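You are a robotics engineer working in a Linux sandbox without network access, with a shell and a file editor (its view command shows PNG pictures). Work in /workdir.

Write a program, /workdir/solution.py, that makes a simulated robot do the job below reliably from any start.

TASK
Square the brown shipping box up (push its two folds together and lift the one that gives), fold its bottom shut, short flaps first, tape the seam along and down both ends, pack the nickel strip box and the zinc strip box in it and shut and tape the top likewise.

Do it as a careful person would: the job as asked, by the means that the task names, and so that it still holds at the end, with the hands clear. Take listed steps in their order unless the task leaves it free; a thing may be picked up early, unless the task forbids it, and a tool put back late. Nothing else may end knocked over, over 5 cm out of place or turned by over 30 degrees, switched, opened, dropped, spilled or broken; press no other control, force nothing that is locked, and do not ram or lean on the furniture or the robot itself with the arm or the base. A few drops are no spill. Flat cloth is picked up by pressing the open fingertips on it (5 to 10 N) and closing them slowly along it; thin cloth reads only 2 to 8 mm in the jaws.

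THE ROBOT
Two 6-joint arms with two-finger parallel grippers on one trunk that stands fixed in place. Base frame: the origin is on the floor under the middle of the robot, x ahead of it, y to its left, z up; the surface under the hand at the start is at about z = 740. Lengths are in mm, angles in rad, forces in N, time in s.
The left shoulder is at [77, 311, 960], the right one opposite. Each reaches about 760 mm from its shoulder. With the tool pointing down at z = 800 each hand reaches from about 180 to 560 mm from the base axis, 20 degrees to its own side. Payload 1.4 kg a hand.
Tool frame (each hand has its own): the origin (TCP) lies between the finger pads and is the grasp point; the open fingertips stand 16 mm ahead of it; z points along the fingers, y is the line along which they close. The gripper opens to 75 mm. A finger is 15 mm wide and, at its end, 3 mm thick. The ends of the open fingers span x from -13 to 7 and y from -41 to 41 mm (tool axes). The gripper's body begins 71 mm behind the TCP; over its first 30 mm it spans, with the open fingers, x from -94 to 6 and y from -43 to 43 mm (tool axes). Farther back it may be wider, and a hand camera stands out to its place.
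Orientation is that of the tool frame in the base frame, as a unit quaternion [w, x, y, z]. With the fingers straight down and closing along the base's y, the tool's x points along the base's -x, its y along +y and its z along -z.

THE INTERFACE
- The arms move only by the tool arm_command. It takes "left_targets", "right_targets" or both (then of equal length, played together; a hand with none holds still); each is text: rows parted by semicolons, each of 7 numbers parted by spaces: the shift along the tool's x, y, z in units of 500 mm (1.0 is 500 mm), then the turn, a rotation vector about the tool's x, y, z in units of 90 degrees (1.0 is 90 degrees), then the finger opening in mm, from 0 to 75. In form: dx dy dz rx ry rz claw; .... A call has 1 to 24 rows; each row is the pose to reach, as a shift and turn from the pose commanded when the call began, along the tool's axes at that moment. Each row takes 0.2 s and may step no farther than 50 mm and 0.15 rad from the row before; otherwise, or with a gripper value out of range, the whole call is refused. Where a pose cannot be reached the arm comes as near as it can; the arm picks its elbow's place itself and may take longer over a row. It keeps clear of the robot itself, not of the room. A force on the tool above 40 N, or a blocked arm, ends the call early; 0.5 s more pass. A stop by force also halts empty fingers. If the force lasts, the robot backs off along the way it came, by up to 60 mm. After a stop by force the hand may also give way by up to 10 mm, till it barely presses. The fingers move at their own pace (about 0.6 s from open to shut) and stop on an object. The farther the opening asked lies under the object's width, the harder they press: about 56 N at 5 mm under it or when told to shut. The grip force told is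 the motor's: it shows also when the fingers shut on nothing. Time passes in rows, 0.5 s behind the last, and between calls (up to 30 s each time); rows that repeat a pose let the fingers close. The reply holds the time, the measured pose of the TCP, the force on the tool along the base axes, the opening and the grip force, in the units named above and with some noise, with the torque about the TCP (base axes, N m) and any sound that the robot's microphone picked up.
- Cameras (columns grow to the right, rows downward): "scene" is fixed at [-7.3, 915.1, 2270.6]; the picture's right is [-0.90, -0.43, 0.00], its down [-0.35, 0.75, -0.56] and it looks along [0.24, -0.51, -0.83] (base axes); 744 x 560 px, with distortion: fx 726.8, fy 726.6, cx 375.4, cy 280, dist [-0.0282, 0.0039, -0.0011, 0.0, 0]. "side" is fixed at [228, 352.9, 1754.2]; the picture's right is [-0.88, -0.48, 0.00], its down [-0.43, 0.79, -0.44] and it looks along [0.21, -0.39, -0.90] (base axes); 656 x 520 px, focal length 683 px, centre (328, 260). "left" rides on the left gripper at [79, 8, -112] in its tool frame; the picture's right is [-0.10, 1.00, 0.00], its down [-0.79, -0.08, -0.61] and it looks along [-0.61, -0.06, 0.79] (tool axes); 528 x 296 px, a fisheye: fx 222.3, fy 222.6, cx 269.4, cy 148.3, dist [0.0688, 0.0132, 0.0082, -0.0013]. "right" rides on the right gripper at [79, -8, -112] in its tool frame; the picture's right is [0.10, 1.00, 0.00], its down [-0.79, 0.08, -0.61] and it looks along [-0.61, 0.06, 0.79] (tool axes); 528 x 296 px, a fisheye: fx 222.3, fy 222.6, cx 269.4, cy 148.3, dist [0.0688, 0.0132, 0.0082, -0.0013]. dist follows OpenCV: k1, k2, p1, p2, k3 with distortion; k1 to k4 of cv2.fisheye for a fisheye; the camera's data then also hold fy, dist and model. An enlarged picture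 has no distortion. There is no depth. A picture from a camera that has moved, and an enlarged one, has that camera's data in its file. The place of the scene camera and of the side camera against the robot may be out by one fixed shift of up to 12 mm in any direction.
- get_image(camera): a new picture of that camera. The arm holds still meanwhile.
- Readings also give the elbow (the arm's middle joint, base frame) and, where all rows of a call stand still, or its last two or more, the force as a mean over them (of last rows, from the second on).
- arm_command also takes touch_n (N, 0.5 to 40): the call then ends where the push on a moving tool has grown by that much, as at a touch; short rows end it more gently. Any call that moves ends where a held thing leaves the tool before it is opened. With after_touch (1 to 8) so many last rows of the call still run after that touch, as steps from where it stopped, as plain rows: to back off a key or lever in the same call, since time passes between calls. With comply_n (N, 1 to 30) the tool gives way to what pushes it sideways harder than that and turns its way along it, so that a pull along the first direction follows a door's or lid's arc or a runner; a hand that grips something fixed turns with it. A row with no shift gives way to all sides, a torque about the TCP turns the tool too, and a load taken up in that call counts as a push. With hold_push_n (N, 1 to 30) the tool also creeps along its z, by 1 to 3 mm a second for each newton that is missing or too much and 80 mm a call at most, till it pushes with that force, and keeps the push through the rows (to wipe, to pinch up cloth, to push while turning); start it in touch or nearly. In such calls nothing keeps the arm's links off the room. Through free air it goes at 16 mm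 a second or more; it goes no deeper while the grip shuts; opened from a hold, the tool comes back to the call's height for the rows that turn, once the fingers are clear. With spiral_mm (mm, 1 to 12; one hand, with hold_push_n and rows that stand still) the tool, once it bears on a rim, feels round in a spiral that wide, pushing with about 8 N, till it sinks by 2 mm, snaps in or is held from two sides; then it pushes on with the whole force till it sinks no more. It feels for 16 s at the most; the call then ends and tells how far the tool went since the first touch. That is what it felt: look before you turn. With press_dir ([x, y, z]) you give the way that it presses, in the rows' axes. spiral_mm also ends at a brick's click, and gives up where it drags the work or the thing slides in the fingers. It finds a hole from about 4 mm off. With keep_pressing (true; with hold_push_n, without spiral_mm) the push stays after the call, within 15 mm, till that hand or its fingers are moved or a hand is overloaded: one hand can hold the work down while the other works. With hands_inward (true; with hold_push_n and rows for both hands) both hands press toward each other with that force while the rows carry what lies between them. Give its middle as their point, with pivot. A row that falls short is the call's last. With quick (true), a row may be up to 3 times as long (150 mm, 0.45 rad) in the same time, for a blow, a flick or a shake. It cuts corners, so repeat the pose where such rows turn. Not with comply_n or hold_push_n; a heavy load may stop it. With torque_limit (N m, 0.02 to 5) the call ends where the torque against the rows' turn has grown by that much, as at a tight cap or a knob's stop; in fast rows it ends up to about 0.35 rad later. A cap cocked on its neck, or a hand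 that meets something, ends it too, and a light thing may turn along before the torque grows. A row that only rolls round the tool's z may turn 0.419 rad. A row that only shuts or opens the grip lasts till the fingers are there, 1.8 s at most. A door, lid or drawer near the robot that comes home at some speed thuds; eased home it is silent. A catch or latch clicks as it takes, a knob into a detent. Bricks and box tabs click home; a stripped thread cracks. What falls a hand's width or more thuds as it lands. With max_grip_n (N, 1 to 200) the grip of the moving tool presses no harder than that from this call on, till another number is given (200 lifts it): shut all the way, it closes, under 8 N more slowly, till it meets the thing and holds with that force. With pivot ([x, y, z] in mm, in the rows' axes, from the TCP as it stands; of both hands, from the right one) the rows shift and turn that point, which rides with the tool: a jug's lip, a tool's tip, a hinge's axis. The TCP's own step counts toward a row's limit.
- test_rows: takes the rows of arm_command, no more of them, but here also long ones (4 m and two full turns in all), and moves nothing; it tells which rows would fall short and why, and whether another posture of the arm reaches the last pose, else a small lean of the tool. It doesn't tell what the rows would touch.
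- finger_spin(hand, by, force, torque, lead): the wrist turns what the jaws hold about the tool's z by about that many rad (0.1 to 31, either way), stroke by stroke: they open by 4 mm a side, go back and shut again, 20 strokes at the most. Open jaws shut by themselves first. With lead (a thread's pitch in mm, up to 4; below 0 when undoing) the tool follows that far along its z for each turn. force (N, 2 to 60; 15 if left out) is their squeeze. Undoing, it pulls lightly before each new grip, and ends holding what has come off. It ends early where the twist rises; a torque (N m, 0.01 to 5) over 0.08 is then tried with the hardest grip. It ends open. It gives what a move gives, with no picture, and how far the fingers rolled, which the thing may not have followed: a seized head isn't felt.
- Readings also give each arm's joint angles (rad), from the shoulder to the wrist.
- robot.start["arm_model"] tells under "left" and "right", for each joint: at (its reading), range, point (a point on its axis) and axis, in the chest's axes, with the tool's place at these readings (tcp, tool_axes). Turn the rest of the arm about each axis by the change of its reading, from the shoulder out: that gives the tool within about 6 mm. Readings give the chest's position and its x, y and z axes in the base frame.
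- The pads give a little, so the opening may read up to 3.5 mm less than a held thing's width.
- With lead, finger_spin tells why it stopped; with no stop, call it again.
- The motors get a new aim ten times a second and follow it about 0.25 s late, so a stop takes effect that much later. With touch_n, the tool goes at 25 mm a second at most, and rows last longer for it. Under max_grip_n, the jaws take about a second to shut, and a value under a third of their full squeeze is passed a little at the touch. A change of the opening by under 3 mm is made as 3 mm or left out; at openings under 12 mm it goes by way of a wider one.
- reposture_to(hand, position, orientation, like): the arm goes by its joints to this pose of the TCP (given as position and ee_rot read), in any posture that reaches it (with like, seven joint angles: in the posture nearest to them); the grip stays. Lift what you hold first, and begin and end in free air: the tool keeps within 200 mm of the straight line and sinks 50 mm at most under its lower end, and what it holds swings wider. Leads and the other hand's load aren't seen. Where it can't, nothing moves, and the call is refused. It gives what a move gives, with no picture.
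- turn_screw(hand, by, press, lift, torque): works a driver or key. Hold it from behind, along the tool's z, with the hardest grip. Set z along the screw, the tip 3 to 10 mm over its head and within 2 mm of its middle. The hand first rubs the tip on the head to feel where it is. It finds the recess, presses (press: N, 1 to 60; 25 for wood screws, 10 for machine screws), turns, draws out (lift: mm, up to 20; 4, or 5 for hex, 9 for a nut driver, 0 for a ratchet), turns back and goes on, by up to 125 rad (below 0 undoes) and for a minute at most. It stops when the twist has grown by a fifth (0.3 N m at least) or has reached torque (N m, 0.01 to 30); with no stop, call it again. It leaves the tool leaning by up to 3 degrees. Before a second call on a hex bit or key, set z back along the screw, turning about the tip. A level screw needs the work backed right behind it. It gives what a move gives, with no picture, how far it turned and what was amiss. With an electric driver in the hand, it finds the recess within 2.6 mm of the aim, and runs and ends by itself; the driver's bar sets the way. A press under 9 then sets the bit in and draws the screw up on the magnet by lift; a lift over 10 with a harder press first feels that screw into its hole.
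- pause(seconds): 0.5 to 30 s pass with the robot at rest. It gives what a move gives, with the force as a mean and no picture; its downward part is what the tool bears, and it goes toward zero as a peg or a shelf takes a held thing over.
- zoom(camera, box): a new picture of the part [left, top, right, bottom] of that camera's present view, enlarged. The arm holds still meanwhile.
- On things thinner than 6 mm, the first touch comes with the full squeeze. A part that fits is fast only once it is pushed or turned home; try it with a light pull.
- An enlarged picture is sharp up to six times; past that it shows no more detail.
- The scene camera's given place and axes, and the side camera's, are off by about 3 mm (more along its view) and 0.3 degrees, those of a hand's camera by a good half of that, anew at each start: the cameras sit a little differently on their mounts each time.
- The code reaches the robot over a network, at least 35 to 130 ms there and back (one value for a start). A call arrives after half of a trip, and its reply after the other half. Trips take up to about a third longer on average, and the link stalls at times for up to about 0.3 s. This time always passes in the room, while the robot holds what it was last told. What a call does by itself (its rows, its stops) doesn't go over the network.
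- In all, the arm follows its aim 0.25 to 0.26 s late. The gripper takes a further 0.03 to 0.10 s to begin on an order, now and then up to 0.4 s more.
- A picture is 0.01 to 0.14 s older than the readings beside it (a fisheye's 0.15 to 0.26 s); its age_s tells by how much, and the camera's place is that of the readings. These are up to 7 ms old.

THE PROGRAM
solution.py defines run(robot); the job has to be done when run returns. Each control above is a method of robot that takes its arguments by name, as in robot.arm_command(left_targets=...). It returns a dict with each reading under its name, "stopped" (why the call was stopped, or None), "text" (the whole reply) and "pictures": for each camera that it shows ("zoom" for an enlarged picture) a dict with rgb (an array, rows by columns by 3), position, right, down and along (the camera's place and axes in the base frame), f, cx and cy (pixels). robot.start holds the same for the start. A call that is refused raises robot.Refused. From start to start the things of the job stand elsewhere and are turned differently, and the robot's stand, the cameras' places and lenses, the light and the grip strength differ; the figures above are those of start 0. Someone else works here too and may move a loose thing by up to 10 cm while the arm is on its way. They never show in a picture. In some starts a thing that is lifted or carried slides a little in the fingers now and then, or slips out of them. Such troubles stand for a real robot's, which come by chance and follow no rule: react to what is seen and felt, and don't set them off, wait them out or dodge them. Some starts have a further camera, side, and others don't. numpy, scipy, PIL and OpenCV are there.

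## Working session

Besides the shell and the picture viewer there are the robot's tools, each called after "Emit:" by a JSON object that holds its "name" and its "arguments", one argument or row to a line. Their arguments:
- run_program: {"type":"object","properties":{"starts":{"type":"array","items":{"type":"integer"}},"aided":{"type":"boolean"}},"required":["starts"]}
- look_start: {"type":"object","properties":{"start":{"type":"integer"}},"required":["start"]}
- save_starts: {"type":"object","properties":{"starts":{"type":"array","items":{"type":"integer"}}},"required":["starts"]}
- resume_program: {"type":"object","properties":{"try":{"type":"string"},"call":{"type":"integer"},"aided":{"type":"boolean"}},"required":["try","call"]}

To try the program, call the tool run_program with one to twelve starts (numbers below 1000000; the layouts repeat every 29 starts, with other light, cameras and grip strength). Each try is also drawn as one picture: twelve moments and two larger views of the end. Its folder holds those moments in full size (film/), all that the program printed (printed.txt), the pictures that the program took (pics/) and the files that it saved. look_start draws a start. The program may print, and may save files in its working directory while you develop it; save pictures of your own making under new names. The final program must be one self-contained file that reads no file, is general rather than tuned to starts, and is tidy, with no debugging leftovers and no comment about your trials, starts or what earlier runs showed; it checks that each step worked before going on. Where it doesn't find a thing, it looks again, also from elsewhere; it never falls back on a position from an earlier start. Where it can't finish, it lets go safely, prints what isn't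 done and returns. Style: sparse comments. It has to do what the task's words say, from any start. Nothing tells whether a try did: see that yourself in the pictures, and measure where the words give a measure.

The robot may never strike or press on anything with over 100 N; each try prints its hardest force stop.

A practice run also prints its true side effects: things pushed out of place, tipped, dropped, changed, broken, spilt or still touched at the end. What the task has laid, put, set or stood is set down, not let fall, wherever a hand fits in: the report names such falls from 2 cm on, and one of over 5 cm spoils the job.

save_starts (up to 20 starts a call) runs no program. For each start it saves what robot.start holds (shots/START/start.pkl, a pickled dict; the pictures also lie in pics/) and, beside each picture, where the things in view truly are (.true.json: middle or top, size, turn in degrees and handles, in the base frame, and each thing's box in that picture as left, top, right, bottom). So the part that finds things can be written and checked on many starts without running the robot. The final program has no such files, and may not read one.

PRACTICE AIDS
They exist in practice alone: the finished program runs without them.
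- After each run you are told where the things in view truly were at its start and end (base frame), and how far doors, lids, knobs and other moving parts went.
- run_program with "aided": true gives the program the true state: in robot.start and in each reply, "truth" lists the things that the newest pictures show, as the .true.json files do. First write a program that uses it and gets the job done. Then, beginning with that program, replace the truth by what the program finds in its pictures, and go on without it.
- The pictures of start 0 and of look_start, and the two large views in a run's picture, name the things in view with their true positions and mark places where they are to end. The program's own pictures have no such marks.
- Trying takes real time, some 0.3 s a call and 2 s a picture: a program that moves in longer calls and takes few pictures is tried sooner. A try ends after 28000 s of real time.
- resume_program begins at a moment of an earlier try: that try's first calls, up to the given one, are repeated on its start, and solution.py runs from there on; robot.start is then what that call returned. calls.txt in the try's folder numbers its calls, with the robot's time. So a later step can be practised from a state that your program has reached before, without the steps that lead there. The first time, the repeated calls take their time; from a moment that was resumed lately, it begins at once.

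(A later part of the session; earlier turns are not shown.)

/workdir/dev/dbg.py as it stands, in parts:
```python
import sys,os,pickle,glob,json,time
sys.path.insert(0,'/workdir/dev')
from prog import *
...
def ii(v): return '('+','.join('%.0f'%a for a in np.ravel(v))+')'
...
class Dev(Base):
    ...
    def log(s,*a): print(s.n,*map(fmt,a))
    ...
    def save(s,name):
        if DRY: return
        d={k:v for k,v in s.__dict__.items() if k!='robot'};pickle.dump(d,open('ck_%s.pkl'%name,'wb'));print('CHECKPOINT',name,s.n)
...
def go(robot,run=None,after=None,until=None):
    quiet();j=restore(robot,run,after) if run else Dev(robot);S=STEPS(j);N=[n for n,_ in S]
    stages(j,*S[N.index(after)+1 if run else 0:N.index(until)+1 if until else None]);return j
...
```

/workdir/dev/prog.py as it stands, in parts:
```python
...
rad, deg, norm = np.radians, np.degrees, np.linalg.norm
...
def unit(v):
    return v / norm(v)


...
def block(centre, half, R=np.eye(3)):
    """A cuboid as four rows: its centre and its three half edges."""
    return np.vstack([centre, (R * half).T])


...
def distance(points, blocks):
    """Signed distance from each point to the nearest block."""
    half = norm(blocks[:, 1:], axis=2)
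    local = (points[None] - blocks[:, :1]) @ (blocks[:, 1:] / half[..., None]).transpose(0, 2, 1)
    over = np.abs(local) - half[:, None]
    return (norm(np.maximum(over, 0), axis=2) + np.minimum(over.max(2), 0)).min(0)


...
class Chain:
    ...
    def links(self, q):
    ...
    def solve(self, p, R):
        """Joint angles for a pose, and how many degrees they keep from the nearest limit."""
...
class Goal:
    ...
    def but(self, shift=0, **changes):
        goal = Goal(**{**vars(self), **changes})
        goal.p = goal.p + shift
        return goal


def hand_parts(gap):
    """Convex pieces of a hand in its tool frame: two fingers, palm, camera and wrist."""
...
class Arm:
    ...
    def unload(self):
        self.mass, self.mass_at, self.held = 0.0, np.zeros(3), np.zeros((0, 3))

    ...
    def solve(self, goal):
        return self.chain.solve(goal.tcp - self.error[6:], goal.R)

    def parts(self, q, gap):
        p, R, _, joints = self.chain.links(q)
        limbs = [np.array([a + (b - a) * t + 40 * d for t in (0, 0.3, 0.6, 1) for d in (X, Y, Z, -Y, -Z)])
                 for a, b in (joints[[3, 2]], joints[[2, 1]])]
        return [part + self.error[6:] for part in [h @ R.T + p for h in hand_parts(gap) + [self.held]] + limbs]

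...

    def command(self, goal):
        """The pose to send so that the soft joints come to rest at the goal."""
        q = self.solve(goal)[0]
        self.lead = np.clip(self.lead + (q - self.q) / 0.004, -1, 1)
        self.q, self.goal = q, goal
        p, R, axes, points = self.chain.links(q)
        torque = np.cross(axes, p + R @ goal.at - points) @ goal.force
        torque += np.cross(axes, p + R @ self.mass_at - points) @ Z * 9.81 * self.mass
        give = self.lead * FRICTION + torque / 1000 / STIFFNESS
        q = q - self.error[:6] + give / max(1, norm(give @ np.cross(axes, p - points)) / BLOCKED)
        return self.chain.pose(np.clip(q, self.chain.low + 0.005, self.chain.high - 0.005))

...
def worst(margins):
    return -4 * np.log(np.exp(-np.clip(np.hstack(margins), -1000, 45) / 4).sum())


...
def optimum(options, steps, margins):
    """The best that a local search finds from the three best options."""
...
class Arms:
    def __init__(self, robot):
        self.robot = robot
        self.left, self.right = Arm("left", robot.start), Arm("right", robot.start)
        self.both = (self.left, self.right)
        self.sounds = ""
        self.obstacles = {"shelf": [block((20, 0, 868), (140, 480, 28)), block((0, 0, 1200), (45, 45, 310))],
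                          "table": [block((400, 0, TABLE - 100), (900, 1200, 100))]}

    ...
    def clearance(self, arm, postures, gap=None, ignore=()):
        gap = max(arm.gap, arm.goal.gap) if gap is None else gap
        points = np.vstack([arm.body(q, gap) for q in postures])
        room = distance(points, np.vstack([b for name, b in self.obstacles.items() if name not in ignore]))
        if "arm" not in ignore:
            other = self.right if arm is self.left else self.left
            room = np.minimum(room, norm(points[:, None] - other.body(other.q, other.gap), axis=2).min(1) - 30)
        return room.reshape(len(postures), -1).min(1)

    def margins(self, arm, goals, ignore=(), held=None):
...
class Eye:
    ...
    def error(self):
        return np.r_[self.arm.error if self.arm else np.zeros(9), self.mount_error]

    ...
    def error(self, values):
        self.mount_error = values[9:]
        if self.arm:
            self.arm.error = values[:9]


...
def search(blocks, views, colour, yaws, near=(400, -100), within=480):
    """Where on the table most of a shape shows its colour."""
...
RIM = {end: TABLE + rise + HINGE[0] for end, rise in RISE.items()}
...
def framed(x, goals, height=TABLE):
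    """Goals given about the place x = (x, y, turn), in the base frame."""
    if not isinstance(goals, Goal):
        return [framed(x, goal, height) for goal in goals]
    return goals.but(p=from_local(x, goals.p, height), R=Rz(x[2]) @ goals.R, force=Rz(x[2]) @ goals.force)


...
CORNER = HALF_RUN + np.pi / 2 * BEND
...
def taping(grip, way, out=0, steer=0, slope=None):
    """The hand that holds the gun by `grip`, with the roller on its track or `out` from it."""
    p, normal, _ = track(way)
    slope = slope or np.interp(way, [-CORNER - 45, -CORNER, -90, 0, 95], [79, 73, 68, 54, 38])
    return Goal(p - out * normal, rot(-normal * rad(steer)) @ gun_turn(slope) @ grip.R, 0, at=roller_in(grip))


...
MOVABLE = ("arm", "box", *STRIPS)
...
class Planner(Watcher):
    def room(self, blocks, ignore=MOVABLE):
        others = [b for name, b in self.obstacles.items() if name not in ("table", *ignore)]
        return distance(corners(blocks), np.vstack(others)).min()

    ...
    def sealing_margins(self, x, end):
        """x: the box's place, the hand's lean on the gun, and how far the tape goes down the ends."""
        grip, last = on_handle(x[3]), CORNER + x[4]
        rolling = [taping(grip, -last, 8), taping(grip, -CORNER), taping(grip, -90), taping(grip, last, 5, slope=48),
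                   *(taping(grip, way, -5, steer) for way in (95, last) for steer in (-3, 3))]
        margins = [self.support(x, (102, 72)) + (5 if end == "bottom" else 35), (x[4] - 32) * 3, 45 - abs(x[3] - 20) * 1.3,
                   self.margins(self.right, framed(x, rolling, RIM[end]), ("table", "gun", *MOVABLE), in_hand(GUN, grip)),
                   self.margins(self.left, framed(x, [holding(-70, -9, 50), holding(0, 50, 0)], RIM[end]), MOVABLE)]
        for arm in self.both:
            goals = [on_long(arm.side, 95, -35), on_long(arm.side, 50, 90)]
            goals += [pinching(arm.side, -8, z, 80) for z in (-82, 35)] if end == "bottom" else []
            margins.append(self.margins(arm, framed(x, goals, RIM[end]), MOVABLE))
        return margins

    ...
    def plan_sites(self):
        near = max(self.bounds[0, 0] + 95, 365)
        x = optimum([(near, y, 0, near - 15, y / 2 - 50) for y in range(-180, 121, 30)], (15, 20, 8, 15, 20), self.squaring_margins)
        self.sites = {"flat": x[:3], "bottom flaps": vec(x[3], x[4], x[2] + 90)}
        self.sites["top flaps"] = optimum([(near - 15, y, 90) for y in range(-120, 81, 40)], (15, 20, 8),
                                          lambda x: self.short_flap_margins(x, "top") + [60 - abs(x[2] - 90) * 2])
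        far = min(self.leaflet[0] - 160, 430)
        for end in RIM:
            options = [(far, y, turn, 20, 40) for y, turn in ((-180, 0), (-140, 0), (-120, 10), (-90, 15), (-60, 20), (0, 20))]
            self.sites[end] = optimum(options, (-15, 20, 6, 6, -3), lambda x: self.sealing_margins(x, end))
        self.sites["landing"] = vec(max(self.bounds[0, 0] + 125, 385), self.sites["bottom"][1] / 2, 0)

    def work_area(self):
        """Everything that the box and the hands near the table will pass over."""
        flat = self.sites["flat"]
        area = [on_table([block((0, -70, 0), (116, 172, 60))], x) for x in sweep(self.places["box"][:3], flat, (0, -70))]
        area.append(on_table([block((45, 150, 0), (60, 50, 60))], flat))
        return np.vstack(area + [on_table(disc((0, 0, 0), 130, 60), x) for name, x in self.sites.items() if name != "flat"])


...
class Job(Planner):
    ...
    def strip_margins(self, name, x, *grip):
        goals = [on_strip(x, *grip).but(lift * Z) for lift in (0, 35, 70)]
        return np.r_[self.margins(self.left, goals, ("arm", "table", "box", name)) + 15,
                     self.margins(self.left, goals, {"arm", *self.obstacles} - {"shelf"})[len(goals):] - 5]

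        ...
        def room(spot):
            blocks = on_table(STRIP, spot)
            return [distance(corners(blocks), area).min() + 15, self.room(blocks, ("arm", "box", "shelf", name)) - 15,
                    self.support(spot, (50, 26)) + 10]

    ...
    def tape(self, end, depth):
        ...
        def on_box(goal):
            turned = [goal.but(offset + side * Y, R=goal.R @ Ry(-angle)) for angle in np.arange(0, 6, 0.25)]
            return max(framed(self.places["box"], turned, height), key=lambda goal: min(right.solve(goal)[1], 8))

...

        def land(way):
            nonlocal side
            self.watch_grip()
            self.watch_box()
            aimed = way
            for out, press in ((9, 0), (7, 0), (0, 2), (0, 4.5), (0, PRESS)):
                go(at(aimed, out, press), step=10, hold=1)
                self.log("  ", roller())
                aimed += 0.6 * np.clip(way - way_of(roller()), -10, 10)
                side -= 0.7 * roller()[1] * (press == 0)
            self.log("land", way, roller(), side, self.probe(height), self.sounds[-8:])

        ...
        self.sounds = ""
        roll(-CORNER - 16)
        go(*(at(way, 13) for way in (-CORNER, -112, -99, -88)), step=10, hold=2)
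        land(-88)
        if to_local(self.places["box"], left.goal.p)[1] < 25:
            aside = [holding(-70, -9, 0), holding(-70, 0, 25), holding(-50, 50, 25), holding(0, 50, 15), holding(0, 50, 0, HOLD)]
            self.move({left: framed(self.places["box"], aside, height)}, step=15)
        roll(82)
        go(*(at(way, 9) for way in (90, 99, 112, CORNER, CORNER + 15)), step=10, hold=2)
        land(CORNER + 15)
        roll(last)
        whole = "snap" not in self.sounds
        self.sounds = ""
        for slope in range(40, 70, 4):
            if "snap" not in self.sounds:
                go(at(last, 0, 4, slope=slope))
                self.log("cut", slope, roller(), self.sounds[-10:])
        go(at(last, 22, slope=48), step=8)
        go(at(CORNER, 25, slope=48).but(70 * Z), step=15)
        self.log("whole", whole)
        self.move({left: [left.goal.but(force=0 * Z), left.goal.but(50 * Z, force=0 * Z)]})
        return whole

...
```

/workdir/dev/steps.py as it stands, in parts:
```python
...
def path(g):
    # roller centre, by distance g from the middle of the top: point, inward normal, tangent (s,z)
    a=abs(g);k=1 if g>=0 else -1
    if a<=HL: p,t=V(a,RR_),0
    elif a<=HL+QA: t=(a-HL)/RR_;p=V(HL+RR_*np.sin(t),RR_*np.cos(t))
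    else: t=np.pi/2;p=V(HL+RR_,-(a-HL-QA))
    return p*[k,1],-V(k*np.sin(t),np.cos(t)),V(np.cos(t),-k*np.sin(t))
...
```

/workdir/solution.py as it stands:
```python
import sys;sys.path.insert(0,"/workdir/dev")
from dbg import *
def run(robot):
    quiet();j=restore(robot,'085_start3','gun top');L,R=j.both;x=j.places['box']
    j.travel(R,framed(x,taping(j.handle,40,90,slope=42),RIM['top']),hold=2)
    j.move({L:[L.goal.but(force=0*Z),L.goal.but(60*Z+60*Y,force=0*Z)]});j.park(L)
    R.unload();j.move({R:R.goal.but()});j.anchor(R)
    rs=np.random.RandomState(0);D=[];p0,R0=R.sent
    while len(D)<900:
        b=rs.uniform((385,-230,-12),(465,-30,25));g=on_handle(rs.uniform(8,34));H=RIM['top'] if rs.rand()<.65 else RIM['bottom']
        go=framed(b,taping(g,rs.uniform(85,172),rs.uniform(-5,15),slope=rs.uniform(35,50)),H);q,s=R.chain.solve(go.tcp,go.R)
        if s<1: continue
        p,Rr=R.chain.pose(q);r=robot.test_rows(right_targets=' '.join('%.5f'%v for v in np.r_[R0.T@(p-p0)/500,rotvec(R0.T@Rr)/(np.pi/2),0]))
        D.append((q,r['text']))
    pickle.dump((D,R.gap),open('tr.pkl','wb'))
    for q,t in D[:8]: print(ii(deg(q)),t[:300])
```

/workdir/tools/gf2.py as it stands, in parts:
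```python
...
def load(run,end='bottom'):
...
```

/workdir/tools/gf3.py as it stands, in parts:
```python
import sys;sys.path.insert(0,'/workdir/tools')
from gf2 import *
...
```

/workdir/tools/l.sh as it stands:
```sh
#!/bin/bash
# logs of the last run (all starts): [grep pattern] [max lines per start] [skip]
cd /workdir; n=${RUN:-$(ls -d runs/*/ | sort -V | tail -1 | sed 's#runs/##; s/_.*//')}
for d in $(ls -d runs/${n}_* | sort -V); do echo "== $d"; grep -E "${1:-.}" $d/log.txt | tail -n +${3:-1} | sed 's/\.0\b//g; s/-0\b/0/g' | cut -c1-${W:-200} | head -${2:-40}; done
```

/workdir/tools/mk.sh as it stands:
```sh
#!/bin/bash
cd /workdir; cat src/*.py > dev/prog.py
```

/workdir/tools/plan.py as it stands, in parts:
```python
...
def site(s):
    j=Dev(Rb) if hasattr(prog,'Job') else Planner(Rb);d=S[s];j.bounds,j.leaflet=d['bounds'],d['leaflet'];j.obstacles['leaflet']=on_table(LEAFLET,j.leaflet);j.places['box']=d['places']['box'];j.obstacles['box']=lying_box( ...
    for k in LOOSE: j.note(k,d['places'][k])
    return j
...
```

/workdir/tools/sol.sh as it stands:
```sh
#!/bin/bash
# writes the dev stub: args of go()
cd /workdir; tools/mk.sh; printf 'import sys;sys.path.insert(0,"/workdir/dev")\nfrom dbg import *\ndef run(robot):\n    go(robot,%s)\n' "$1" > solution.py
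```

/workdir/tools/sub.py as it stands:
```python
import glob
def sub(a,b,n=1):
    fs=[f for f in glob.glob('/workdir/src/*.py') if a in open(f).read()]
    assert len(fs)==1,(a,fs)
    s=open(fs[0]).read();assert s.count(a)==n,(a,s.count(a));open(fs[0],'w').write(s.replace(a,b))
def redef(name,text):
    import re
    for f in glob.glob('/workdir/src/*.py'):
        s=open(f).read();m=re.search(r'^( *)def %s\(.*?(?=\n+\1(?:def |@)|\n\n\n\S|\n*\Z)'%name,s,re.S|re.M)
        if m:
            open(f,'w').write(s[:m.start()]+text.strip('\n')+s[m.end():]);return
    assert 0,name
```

```bash
cd /workdir; cat > /tmp/t.py <<'EOF'
import sys,re;sys.path.insert(0,'/workdir/dev')
from dbg import *
j=Dev.__new__(Dev);j.__dict__=pickle.load(open('/workdir/runs/085_start3/ck_fail.pkl','rb'));R=j.right
D,gap=pickle.load(open('/workdir/runs/087_start3/tr.pkl','rb'))
import collections
print(collections.Counter(re.sub(r'[-\d.]+','#',t)[:90] for q,t in D))
sh=np.array(j.obstacles['shelf']);R.error[:]=0;R.unload()
print('shoulder pts',R.chain.points)
def seg(P,a,b):
    t=np.clip((P-a)@(b-a)/((b-a)@(b-a)),0,1);return norm(P-a-t[:,None]*(b-a),axis=1)
rows=[]
for q,t in D:
    P=R.parts(q,gap);J=R.chain.links(q)[3];bad='body' in t
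    rows.append([bad,min(distance(a,sh).min() for a in P[:5]+P[6:7]),*[seg(a,J[1],J[2]).min() for a in P[:5]],*[seg(a,J[0],J[1]).min() for a in (P[2],)],float(re.search(r'short by (\d+)',t).group(1)) if 'short by' in t else 0,*deg(q)])
A=np.array(rows);np.save('/tmp/A.npy',A)
for lo in range(-20,70,10):
    m=(A[:,1]>=lo)&(A[:,1]<lo+10);print('shelf',lo,m.sum(),int(A[m,0].sum()))
B=A[A[:,1]>30]
for c,n in ((2,'f1'),(3,'f2'),(4,'palm'),(5,'cam'),(6,'wrist'),(7,'palm-base')):
    print(n,[(lo,int(((B[:,c]>=lo)&(B[:,c]<lo+10)).sum()),int(B[(B[:,c]>=lo)&(B[:,c]<lo+10),0].sum())) for lo in range(10,130,10)])
EOF
python3 /tmp/t.py
```

```text
Counter({'every row is in reach': 715, "right hand would fall short: row # (row #: the arm would meet the robot's body; short by #": 184, 'right hand would fall short: row # (row #: joint # at its end (# is at the shoulder); shor': 1})
shoulder pts [[  60.1 -299.9  919.1]
 [  78.8 -292.9  960. ]
 [ 161.8 -262.1 1208.7]
 [ 397.7 -174.3 1192.3]
 [ 435.7 -160.2 1118.9]
 [ 398.9 -173.3 1083.1]]
shelf -20 5 5
shelf -10 11 10
shelf 0 33 30
shelf 10 36 29
shelf 20 47 26
shelf 30 71 30
shelf 40 91 26
shelf 50 105 14
shelf 60 93 10
f1 [(10, 0, 0), (20, 0, 0), (30, 0, 0), (40, 0, 0), (50, 0, 0), (60, 0, 0), (70, 2, 2), (80, 8, 8), (90, 29, 22), (100, 48, 27), (110, 55, 15), (120, 71, 7)]
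f2 [(10, 0, 0), (20, 0, 0), (30, 0, 0), (40, 0, 0), (50, 0, 0), (60, 0, 0), (70, 0, 0), (80, 0, 0), (90, 0, 0), (100, 4, 4), (110, 17, 17), (120, 32, 27)]
palm [(10, 0, 0), (20, 0, 0), (30, 0, 0), (40, 0, 0), (50, 7, 7), (60, 26, 16), (70, 41, 15), (80, 61, 20), (90, 71, 14), (100, 99, 7), (110, 98, 3), (120, 93, 2)]
cam [(10, 41, 41), (20, 42, 29), (30, 55, 3), (40, 41, 0), (50, 46, 0), (60, 34, 0), (70, 53, 0), (80, 48, 0), (90, 62, 0), (100, 58, 0), (110, 53, 0), (120, 44, 0)]
wrist [(10, 0, 0), (20, 0, 0), (30, 1, 0), (40, 12, 3), (50, 21, 3), (60, 38, 2), (70, 56, 10), (80, 65, 7), (90, 88, 14), (100, 96, 15), (110, 108, 17), (120, 83, 8)]
palm-base [(10, 0, 0), (20, 0, 0), (30, 0, 0), (40, 0, 0), (50, 4, 4), (60, 19, 14), (70, 38, 16), (80, 56, 16), (90, 73, 19), (100, 97, 9), (110, 86, 2), (120, 97, 4)]
```

```bash
cd /workdir; cat >> /tmp/t.py <<'EOF'
print()
S=np.array([[distance(a,sh).min() for a in R.parts(q,gap)[:5]] for q,t in D])
for lo in range(-10,40,4):
    m=(A[:,5]>35)&(A[:,1]>=lo)&(A[:,1]<lo+4);print('shelf',lo,m.sum(),int(A[m,0].sum()),[(int(k),int(b)) for k,b in zip(S[m].argmin(1),A[m,0])][:12])
print([(lo,int(m.sum()),int(A[m,0].sum())) for lo in range(18,40,2) for m in [(A[:,1]>25)&(A[:,5]>=lo)&(A[:,5]<lo+2)]])
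m=(A[:,5]>35)&(A[:,1]>14)&(A[:,0]>0);print(np.round(A[m]))
EOF
python3 /tmp/t.py | tail -32
```

```text
 [ 398.9 -173.3 1083.1]]
shelf -20 5 5
shelf -10 11 10
shelf 0 33 30
shelf 10 36 29
shelf 20 47 26
shelf 30 71 30
shelf 40 91 26
shelf 50 105 14
shelf 60 93 10
f1 [(10, 0, 0), (20, 0, 0), (30, 0, 0), (40, 0, 0), (50, 0, 0), (60, 0, 0), (70, 2, 2), (80, 8, 8), (90, 29, 22), (100, 48, 27), (110, 55, 15), (120, 71, 7)]
f2 [(10, 0, 0), (20, 0, 0), (30, 0, 0), (40, 0, 0), (50, 0, 0), (60, 0, 0), (70, 0, 0), (80, 0, 0), (90, 0, 0), (100, 4, 4), (110, 17, 17), (120, 32, 27)]
palm [(10, 0, 0), (20, 0, 0), (30, 0, 0), (40, 0, 0), (50, 7, 7), (60, 26, 16), (70, 41, 15), (80, 61, 20), (90, 71, 14), (100, 99, 7), (110, 98, 3), (120, 93, 2)]
cam [(10, 41, 41), (20, 42, 29), (30, 55, 3), (40, 41, 0), (50, 46, 0), (60, 34, 0), (70, 53, 0), (80, 48, 0), (90, 62, 0), (100, 58, 0), (110, 53, 0), (120, 44, 0)]
wrist [(10, 0, 0), (20, 0, 0), (30, 1, 0), (40, 12, 3), (50, 21, 3), (60, 38, 2), (70, 56, 10), (80, 65, 7), (90, 88, 14), (100, 96, 15), (110, 108, 17), (120, 83, 8)]
palm-base [(10, 0, 0), (20, 0, 0), (30, 0, 0), (40, 0, 0), (50, 4, 4), (60, 19, 14), (70, 38, 16), (80, 56, 16), (90, 73, 19), (100, 97, 9), (110, 86, 2), (120, 97, 4)]

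shelf -10 0 0 []
shelf -6 0 0 []
shelf -2 0 0 []
shelf 2 2 0 [(2, 0), (2, 0)]
shelf 6 5 4 [(2, 1), (2, 1), (2, 1), (2, 1), (2, 0)]
shelf 10 2 2 [(2, 1), (2, 1)]
shelf 14 4 1 [(2, 1), (2, 0), (2, 0), (2, 0)]
shelf 18 8 0 [(2, 0), (2, 0), (2, 0), (2, 0), (4, 0), (2, 0), (2, 0), (2, 0)]
shelf 22 6 0 [(2, 0), (2, 0), (2, 0), (2, 0), (4, 0), (2, 0)]
shelf 26 7 0 [(2, 0), (2, 0), (2, 0), (2, 0), (2, 0), (2, 0), (2, 0)]
shelf 30 15 0 [(2, 0), (2, 0), (2, 0), (2, 0), (2, 0), (0, 0), (2, 0), (2, 0), (2, 0), (2, 0), (2, 0), (2, 0)]
shelf 34 16 0 [(2, 0), (2, 0), (2, 0), (2, 0), (2, 0), (2, 0), (2, 0), (2, 0), (2, 0), (2, 0), (2, 0), (2, 0)]
shelf 38 13 0 [(2, 0), (2, 0), (2, 0), (2, 0), (2, 0), (2, 0), (2, 0), (2, 0), (2, 0), (2, 0), (2, 0), (2, 0)]
[(18, 5, 5), (20, 11, 11), (22, 10, 8), (24, 11, 7), (26, 10, 7), (28, 6, 2), (30, 20, 3), (32, 9, 0), (34, 11, 0), (36, 10, 0), (38, 7, 0)]
[[  1.  17. 126. 146.  87.  81.  38.  87.   6.  -7. -63. 173.  30.  18.  88.]]
```

```bash
cd /workdir; cat tools/plan.py; cat > /tmp/e.py <<'EOF'
import sys;sys.path.insert(0,'/workdir/tools')
from sub import *
sub('[block((20, 0, 868), (140, 480, 28)), block((0, 0, 1200), (45, 45, 310))]','[block((20, 0, 868), (152, 490, 40)), block((0, 0, 1200), (55, 55, 310))]')
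sub('- {"shelf"})[len(goals):] - 5]','- {"shelf"})[len(goals):] + 7]')
sub("""        return room.reshape(len(postures), -1).min(1)
""","""        return np.minimum(room.reshape(len(postures), -1).min(1), [arm.fold(q) for q in postures])
""")
sub("""    def command(self, goal):""","""    def fold(self, q):
        \"\"\"The room between the hand's camera and the upper arm.\"\"\"
        p, R, _, (_, shoulder, elbow, *_) = self.chain.links(q)
        points, along = hand_parts(0)[3] @ R.T + p - shoulder, unit(elbow - shoulder)
        return norm(points - np.outer(np.clip(points @ along, 0, norm(elbow - shoulder)), along), axis=1).min() - 30

    def command(self, goal):""")
EOF
python3 /tmp/e.py; tools/mk.sh; cat > /tmp/t.py <<'EOF'
import sys;sys.path.insert(0,'/workdir/dev')
from dbg import *
j=Dev.__new__(Dev);j.__dict__=pickle.load(open('/workdir/runs/085_start3/ck_fail.pkl','rb'));R=j.right
x=j.places['box'];j.obstacles['shelf']=[block((20, 0, 868), (152, 490, 40)), block((0, 0, 1200), (55, 55, 310))]
for way,out,sl in((85,0,None),(99,9,None),(112,9,None),(CORNER,9,None),(CORNER+15,9,None),(CORNER+15,7,42),(CORNER+38,0,None),(CORNER+38,5,48),(CORNER+38,22,48)):
    g=framed(x,taping(j.handle,way,out,slope=sl).but((-5,-4,-2)),RIM['top']);R.lead*=0;q,s=R.solve(g);R.q=q;p,Rr=R.command(g);qc=R.chain.solve(p,Rr)[0]
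    print('%.0f'%way,out,sl,ii(deg(q)),'slack %.0f'%s,'fold %.0f cmd %.0f'%(R.fold(q),R.fold(qc)),'clear %.0f cmd %.0f'%(j.clearance(R,[q],0,('table',*MOVABLE,'gun'))[0],j.clearance(R,[qc],0,('table',*MOVABLE,'gun'))[0]))
EOF
python3 /tmp/t.py
```

```text
import sys;sys.path.insert(0,'/workdir/dev')
from dbg import *
class Rb: start=pickle.load(open('/workdir/shots/0/start.pkl','rb'))
S=pickle.load(open('/workdir/dev/sites.pkl','rb'))
def site(s):
    j=Dev(Rb) if hasattr(prog,'Job') else Planner(Rb);d=S[s];j.bounds,j.leaflet=d['bounds'],d['leaflet'];j.obstacles['leaflet']=on_table(LEAFLET,j.leaflet);j.places['box']=d['places']['box'];j.obstacles['box']=lying_box(j.places['box'])
    for k in LOOSE: j.note(k,d['places'][k])
    return j
def low(m):
    v=[np.min(a) for a in m];k=int(np.argmin(v));return '%.0f#%d.%d'%(v[k],k,np.argmin(m[k]))
if __name__=='__main__':
  for s in map(int,sys.argv[1:]):
    j=site(s);t=time.time();j.plan_sites();T=j.sites;A=j.work_area()
    print(s,ii(T['flat']),ii(T['bottom flaps'][:2]),low(j.squaring_margins(np.r_[T['flat'],T['bottom flaps'][:2]])),'|',ii(T['top flaps']),low(j.short_flap_margins(T['top flaps'],'top')),*['| '+ii(T[e])+' '+low(j.sealing_margins(T[e],e)) for e in RIM],'|',ii([distance(corners(j.obstacles[k]),A).min() for k in STRIPS]),'%.0fs'%(time.time()-t))
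85 0 None (-18,-13,149,52,13,28) slack 11 fold 23 cmd 24 clear 23 cmd 24
99 9 None (-20,-15,150,62,13,17) slack 11 fold 8 cmd 10 clear 8 cmd 10
112 9 None (-23,-13,153,69,14,6) slack 12 fold -4 cmd -3 clear -4 cmd -3
126 9 None (-25,-9,156,67,15,1) slack 13 fold -7 cmd -5 clear -7 cmd -5
141 9 None (-25,-5,158,61,15,1) slack 13 fold -8 cmd -6 clear -8 cmd -6
141 7 42 (-22,-8,155,59,15,12) slack 13 fold -0 cmd -1 clear -0 cmd -1
164 0 None (-23,1,159,48,14,7) slack 12 fold -5 cmd -3 clear -5 cmd -3
164 5 48 (-19,-4,154,49,16,26) slack 14 fold 13 cmd 12 clear 13 cmd 12
164 22 48 (-21,-5,156,55,17,18) slack 15 fold 4 cmd 3 clear 4 cmd 3
```

```bash
cd /workdir; cat > /tmp/e.py <<'EOF'
import sys;sys.path.insert(0,'/workdir/tools')
from sub import *
sub("""        rolling = [taping(grip, -last, 8), taping(grip, -CORNER), taping(grip, -90), taping(grip, last, 5, slope=48),
                   *(taping(grip, way, -5, steer) for way in (95, last) for steer in (-3, 3))]""",
"""        rolling = [taping(grip, -last, 8), taping(grip, -CORNER), taping(grip, -90), taping(grip, CORNER + 10, 8),
                   *(taping(grip, way, 0, steer) for way in (90, last) for steer in (-2, 2))]""")
sub("[79, 73, 68, 54, 38]","[79, 73, 68, 54, 40]")
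EOF
python3 /tmp/e.py; tools/mk.sh; (python3 tools/plan.py $(seq 0 14) > /tmp/p1.txt & python3 tools/plan.py $(seq 15 28) > /tmp/p2.txt; wait); cat /tmp/p1.txt /tmp/p2.txt | cut -d'|' -f3-5 | cat -n
```

```text
     1	 (411,-191,-6,32,42) 24#6.0 | (452,-166,1,23,38) 11#3.0 | (25,-31) 15s
     2	 (392,-156,-1,30,41) 25#6.0 | (395,29,20,11,35) 7#3.0 | (-31,-60) 15s
     3	 (404,-179,-4,31,42) 25#6.0 | (452,-167,0,23,38) 11#3.0 | (-49,8) 14s
     4	 (404,-179,-4,31,42) 25#6.0 | (451,-164,1,23,38) 12#3.0 | (-27,-43) 16s
     5	 (397,-160,-1,31,42) 25#6.0 | (401,-35,17,14,36) 7#3.0 | (-26,-55) 17s
     6	 (399,-163,-1,32,42) 24#6.0 | (404,-55,16,16,36) 6#3.8 | (-23,-37) 18s
     7	 (411,-191,-6,32,42) 24#6.0 | (452,-166,1,23,38) 11#3.0 | (-60,72) 16s
     8	 (411,-191,-6,32,42) 24#6.0 | (452,-166,1,23,38) 11#3.0 | (-45,-12) 15s
     9	 (399,-166,-2,31,42) 25#6.0 | (403,-41,17,15,36) 8#3.0 | (-29,-29) 15s
    10	 (404,-179,-4,31,42) 25#6.0 | (438,-125,6,20,38) 11#3.0 | (-32,-44) 15s
    11	 (404,-179,-4,31,42) 25#6.0 | (452,-166,1,23,38) 11#3.0 | (-36,-3) 14s
    12	 (404,-179,-4,31,42) 25#6.0 | (452,-167,0,23,38) 11#3.0 | (-10,-51) 14s
    13	 (401,-170,-3,32,42) 25#6.0 | (442,-135,4,20,38) 12#3.0 | (48,-55) 14s
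    14	 (404,-179,-4,31,42) 25#6.0 | (452,-166,1,23,38) 11#3.0 | (13,-60) 15s
    15	 (404,-179,-4,31,42) 25#6.0 | (451,-168,0,22,38) 12#3.0 | (-33,-33) 16s
    16	 (398,-160,-1,32,42) 25#6.0 | (426,-95,10,19,37) 11#3.0 | (-31,-36) 15s
    17	 (404,-179,-4,31,42) 25#6.0 | (452,-167,0,23,38) 11#3.0 | (-30,-21) 14s
    18	 (404,-179,-4,31,42) 25#6.0 | (451,-165,1,22,38) 12#3.0 | (-33,10) 14s
    19	 (397,-159,-1,32,42) 25#6.0 | (412,-62,14,17,37) 9#3.0 | (-7,-32) 15s
    20	 (383,-152,-0,27,40) 16#3.8 | (370,-33,32,50,32) -5#3.0 | (-3,-60) 17s
    21	 (404,-179,-4,31,42) 25#6.0 | (452,-166,1,23,38) 11#3.0 | (-53,-32) 18s
    22	 (404,-179,-4,31,42) 25#6.0 | (452,-166,1,23,38) 11#3.0 | (-32,0) 17s
    23	 (414,-191,-6,33,42) 24#6.0 | (452,-166,1,23,38) 11#3.0 | (-7,-46) 15s
    24	 (404,-179,-4,31,42) 25#6.0 | (443,-137,4,20,38) 12#3.0 | (-24,-43) 14s
    25	 (411,-191,-6,32,42) 24#6.0 | (452,-166,1,23,38) 11#3.0 | (5,7) 14s
    26	 (442,-177,-5,30,40) 18#3.0 | (452,-166,1,23,38) 11#3.0 | (-5,-20) 14s
    27	 (404,-179,-4,31,42) 25#6.0 | (438,-125,6,20,38) 11#3.0 | (-33,-32) 14s
    28	 (404,-179,-4,31,42) 25#6.0 | (431,-109,8,19,37) 11#3.0 | (-23,-33) 14s
    29	 (404,-179,-4,31,42) 25#6.0 | (452,-167,0,23,38) 11#3.0 | (-60,-43) 14s
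```

```bash
cd /workdir; cat > /tmp/t.py <<'EOF'
import sys;sys.path.insert(0,'/workdir/tools')
from plan import *
print([(s,ii(S[s]['leaflet'])) for s in range(29) if S[s]['leaflet'][0]<612])
j=site(19);print(j.leaflet,j.bounds)
f=lambda x:j.sealing_margins(x,'top')
for o in [(380,y,t,l,34) for y,t,l in((-250,-10,25),(-200,0,25),(-100,15,20),(0,20,10),(60,25,5),(60,35,10))]:
    x=optimum([o],(-15,20,6,6,-3),f);x=optimum([x],(-10,15,4,4,-2),f);m=f(x);print(ii(x),'%.0f'%worst(m),[ii(a) for a in m])
EOF
python3 /tmp/t.py
```

```text
[(1, '(555,-80,-2)'), (4, '(565,-120,0)'), (5, '(577,-163,5)'), (8, '(568,-35,0)'), (15, '(588,-132,-15)'), (18, '(580,-45,-4)'), (19, '(530,-115,8)'), (27, '(605,-63,1)')]
[ 529.93 -115.36    8.  ] [[ 180 -595]
 [ 830  260]]
(412,-247,-13,34,29) -16 ['(151)', '(-8)', '(27)', '(63,63,62,13,25,33,11,9,-11,13,46,-0,31,34,-11,-10)', '(27,-2,100,29)', '(27,5,49,60)', '(49,86,92,63)']
(379,-108,15,42,35) -12 ['(117)', '(10)', '(17)', '(39,49,64,17,36,44,19,17,-7,21,58,-3,38,37,-7,-6)', '(90,104,29,62)', '(90,104,65,53)', '(35,85,107,92)']
(379,-101,13,28,31) -10 ['(119)', '(-2)', '(34)', '(45,51,50,22,28,32,18,12,-6,21,58,-4,34,34,-2,-2)', '(95,104,30,68)', '(93,109,70,57)', '(44,86,114,92)']
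(372,-52,30,52,33) -6 ['(102)', '(3)', '(3)', '(2,19,45,34,50,56,33,30,-1,26,58,3,40,41,4,0)', '(70,62,23,18)', '(55,83,53,27)', '(9,81,59,71)']
(381,66,23,14,34) -5 ['(114)', '(6)', '(37)', '(3,21,21,11,12,25,9,15,0,3,33,4,42,43,4,1)', '(58,66,27,43)', '(66,67,56,43)', '(54,80,56,57)']
(381,72,23,15,34) -6 ['(114)', '(5)', '(38)', '(2,18,18,13,11,23,8,16,0,5,32,4,42,43,4,1)', '(57,67,27,43)', '(67,67,56,43)', '(53,79,56,56)']
```

```bash
cd /workdir; cat > /tmp/e.py <<'EOF'
import sys;sys.path.insert(0,'/workdir/tools')
from sub import *
sub("        def land(way):","        def land(way, slope=None):")
sub("go(at(aimed, out, press), step=10, hold=1)","go(at(aimed, out, press, slope=None if press else slope), step=10, hold=1)")
sub("""        go(*(at(way, 9) for way in (90, 99, 112, CORNER, CORNER + 15)), step=10, hold=2)
        land(CORNER + 15)
""","""        slope = max(range(40, 53, 2), key=lambda slope: min(6, right.fold(right.solve(on_box(at(CORNER + 10, 9, slope=slope)))[0])))
        self.log("slope", slope)
        go(*(at(way, 9, slope=slope) for way in (90, 99, 112, CORNER, CORNER + 15)), step=10, hold=2)
        land(CORNER + 15, slope)
""")
sub("""        go(at(last, 22, slope=48), step=8)
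        go(at(CORNER, 25, slope=48).but(70 * Z), step=15)
""","""        go(at(last, 12, slope=52), at(CORNER, 15, slope=55), at(CORNER, 0, slope=55).but(70 * Z), step=12)
""")
sub("""for name, x in self.sites.items() if name != "flat"])""","""for x in map(self.sites.get, ("bottom flaps", "bottom", "landing"))])""")
sub("((-180, 0), (-140, 0), (-120, 10), (-90, 15), (-60, 20), (0, 20))]","((-180, 0), (-140, 0), (-120, 10), (-90, 15), (-60, 20), (0, 20), (60, 23))]")
sub("options = [(far, y, turn, 20, 40) for","options = [(far, y, turn, 22 - turn / 2, 38) for")
EOF
python3 /tmp/e.py; tools/sol.sh "'085_start3','gun top'"; python3 tools/plan.py 19 1 4 | cut -d'|' -f3-5
```

```text
 (383,-152,-1,27,39) 16#3.8 | (381,72,23,15,34) 0#3.8 | (21,-60) 16s
 (391,-149,1,31,41) 25#6.0 | (396,39,20,12,36) 7#3.0 | (-31,-60) 17s
 (396,-155,-0,32,42) 25#6.0 | (400,36,19,13,36) 8#3.0 | (-8,-55) 16s
```

Emit:
{"name": "resume_program", "arguments": {
  "try": "085_start3",
  "call": 613,
  "aided": true
}}

```text
start 3: the program ran to its end; ended at 1239 s after 122 calls; force stops 0; side effects: ct carton front top is still touched; ct gun is still touched; picture: runs/088_start3/film.png
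truly, at the start (base frame, mm): brown shipping box middle [379.0, -132.0, 742.0], turned -3.0 degrees; nickel strip box middle [305.0, 58.0, 758.0], turned -115.0 degrees; brown shipping box inside top [377.0, -171.0, 813.0], turned -3.0 degrees; zinc strip box middle [501.0, 96.0, 758.0], turned 38.0 degrees; brown shipping box left bottom flap middle [345.0, -207.0, 748.0], turned to 0.0 degrees (shut 90.0, open 0.0); brown shipping box left wall middle [349.0, -130.0, 748.0], turned to 2.0 degrees (shut 90.0, open 0.0); brown shipping box front bottom flap middle [375.0, -213.0, 742.0], turned to 0.0 degrees (shut 90.0, open 0.0); brown shipping box left top flap middle [353.0, -53.0, 748.0], turned to 0.0 degrees (shut 90.0, open 0.0); brown shipping box front top flap middle [383.0, -50.0, 742.0], turned to 0.0 degrees (shut 90.0, open 0.0); brown shipping box back wall middle [518.0, -139.0, 751.0], turned to 178.0 degrees (shut 90.0, open 0.0); brown shipping box back bottom flap middle [514.0, -220.0, 751.0], turned to 0.0 degrees (shut 90.0, open 0.0); brown shipping box back top flap middle [523.0, -57.0, 751.0], turned to 0.0 degrees (shut 90.0, open 0.0); brown shipping box right top flap middle [552.0, -63.0, 744.0], turned to -0.0 degrees (shut 90.0, open 0.0); box leaflet middle [733.0, -82.0, 873.0], turned -90.0 degrees; red tape gun middle [496.0, -489.0, 769.0], turned -3.0 degrees
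truly, at the end (base frame, mm): brown shipping box middle [439.0, -106.0, 787.0], turned 1.0 degrees; zinc strip box middle [417.0, -176.0, 764.0], turned -89.0 degrees; brown shipping box front top flap middle [439.0, -142.0, 833.0], turned to 90.3 degrees (shut 90.0, open 0.0); red tape gun middle [229.0, -181.0, 953.0], turned -1.0 degrees; brown shipping box left top flap middle [373.0, -179.0, 829.0], turned to 90.0 degrees (shut 90.0, open 0.0); brown shipping box right top flap middle [506.0, -177.0, 829.0], turned to 90.0 degrees (shut 90.0, open 0.0); brown shipping box back top flap middle [440.0, -214.0, 833.0], turned to 90.1 degrees (shut 90.0, open 0.0); brown shipping box left wall middle [338.0, -179.0, 787.0], turned to 89.9 degrees (shut 90.0, open 0.0); brown shipping box back wall middle [440.0, -250.0, 787.0], turned to 90.1 degrees (shut 90.0, open 0.0); box leaflet middle [733.0, -82.0, 873.0], turned -90.0 degrees
truly, parts that move: brown shipping box left bottom flap turns from 90 (shut) to 0 (open) degrees: 0 at the start, 0 to 0 on the way, 0 at the end; brown shipping box left wall turns from 90 (shut) to 0 (open) degrees: 2 at the start, 2 to 89.9 on the way, 89.9 at the end; brown shipping box front bottom flap turns from 90 (shut) to 0 (open) degrees: 0 at the start, 0 to 0 on the way, 0 at the end; brown shipping box left top flap turns from 90 (shut) to 0 (open) degrees: 0 at the start, 0 to 90 on the way, 90 at the end; brown shipping box front top flap turns from 90 (shut) to 0 (open) degrees: 0 at the start, 0 to 90.3 on the way, 90.3 at the end; brown shipping box back wall turns from 90 (shut) to 0 (open) degrees: 178 at the start, 90.1 to 178 on the way, 90.1 at the end; brown shipping box back bottom flap turns from 90 (shut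) to 0 (open) degrees: 0 at the start, 0 to 90 on the way, 90 at the end; brown shipping box back top flap turns from 90 (shut) to 0 (open) degrees: 0 at the start, 0 to 90.3 on the way, 90.1 at the end
```

```bash
cd /workdir; W=170 tools/l.sh . 190 | grep -vE "^[0-9]+ (confirm|swing|nickel|zinc|box|shift) |^  +T " | tail -32
```

```text
622    (113.4,-2.9,-45.1)
623    (112,-1.3,-44.2)
624    (110.2,0.7,-44.5)
624 land -163.6 (110.2,0.7,-44.5) -2.20 true(117,-2,-45) err(-6,2,0) raw(-6,2,0) box(-1,2,0) seen 1 (3.3,-2.4,0.2,0.3) snaprip
632 -167/-1 -162/0 -162/0 -162/1 -162/1 -162/0 P0/2.4 true(115,0,-39) err(-5,1,2) raw(-5,1,2) box(-2,2,0) seen 1 (2,-2.5,0.2,0.1)
640 -160/1 -158/2 -155/4 -153/3 -150/4 -146/3 P1/2.9 true(115,3,-20) err(-4,1,1) raw(-4,1,1) box(-1,2,0) seen 1 (3.7,-3,0.5,0.1)
646    (89,-4.1,21.3)
647    (88.6,-1.2,21.1)
648    (88.6,0.3,15.8)
649    (87.1,0.1,13.3)
650    (86.1,0.8,11.8)
650 land -88 (86.1,0.8,11.8) -3.2 true(84,-1,13) err(-2,0,-1) raw(-2,0,-1) box(-1,2,0) seen 1 (3.8,-3.3,0.4,0.1) ipriprip
659 -87/-2 -81/0 -80/-1 -78/-1 -77/-2 -73/-1 P5/0.8 true(66,3,14) err(-4,-3,-2) raw(-4,-3,-2) box(-2,1,0) seen 1 (2.1,-3.4,0.6,0.6)
667 -67/0 -62/1 -60/1 -58/1 -55/1 -50/2 P6/1.2 true(47,4,13) err(-4,-2,-2) raw(-4,-2,-2) box(-2,1,0) seen 1 (4.1,-4,0.2,0.4)
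675 -48/1 -47/1 -44/1 -38/0 -31/0 -24/0 P7/0.1 true(20,1,14) err(-3,-2,-2) raw(-3,-2,-2) box(-2,1,0) seen 1 (4.9,-4.2,0.2,0.5)
683 -21/-1 -21/-1 -19/-1 -17/-1 -13/0 -8/0 P8/0.8 true(1,2,13) err(-2,-2,-1) raw(-2,-2,-1) box(-3,1,0) seen 1 (4.4,-4,0,0.7)
691 -4/0 1/0 3/0 6/0 10/-1 14/0 P10/0.6 true(-20,2,14) err(-3,-2,-3) raw(-3,-2,-3) box(-2,1,1) seen 1 (4.7,-3.6,0.4,0.5)
699 19/0 24/0 28/-1 32/-1 35/-1 40/-1 P11/0.3 true(-45,2,13) err(-2,-4,-1) raw(-2,-4,-1) box(-2,0,0) seen 0.9 (4.5,-3.4,0.2,0.4)
707 43/-1 47/-1 52/0 54/-1 59/0 63/-1 P13/0.1 true(-67,3,13) err(-4,-4,-2) raw(-4,-4,-2) box(-2,0,0) seen 1 (4.4,-3.8,0.4,0.5)
715 slope 42
719    (-118.1,-2.9,-17.7)
720    (-120.7,0.9,-15.8)
721 ** 'right hand out of reach, approached as far as the arm can' row 1 (row 1: the arm would meet the robot's body; short by 7 mm and 0.07 rad)
721    (-115.8,1.1,-13.4)
722 ** 'right hand out of reach, approached as far as the arm can' row 1 (row 1: the arm would meet the robot's body; short by 7 mm and 0.105 rad)
722    (-112.4,0,-12)
723 ** 'right hand out of reach, approached as far as the arm can' row 1 (row 1: the arm would meet the robot's body; short by 5 mm and 0.07 rad)
723    (-112.4,0,-12)
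723 land 140.7 (-112.4,0,-12) 0.93 true(-121,-2,-9) err(4,2,-5) raw(-1,-4,0) box(-3,1,0) seen 0.9 (8,-4.6,2,0.4) ipriprip
731 135/0 134/1 135/3 135/4 133/3 135/2 P14/2.8 true(-130,-1,-10) err(2,3,-6) raw(-3,-3,-1) box(-2,1,0) seen 0.9 (7.2,-4.1,1.9,0.3)
TROUBLE tape top the roller has left the seam T front(439,-106,787) yaw 1 tilt 90 shear 90 B 90/90/90/90 T 90/90/90/90
CHECKPOINT fail 735
```

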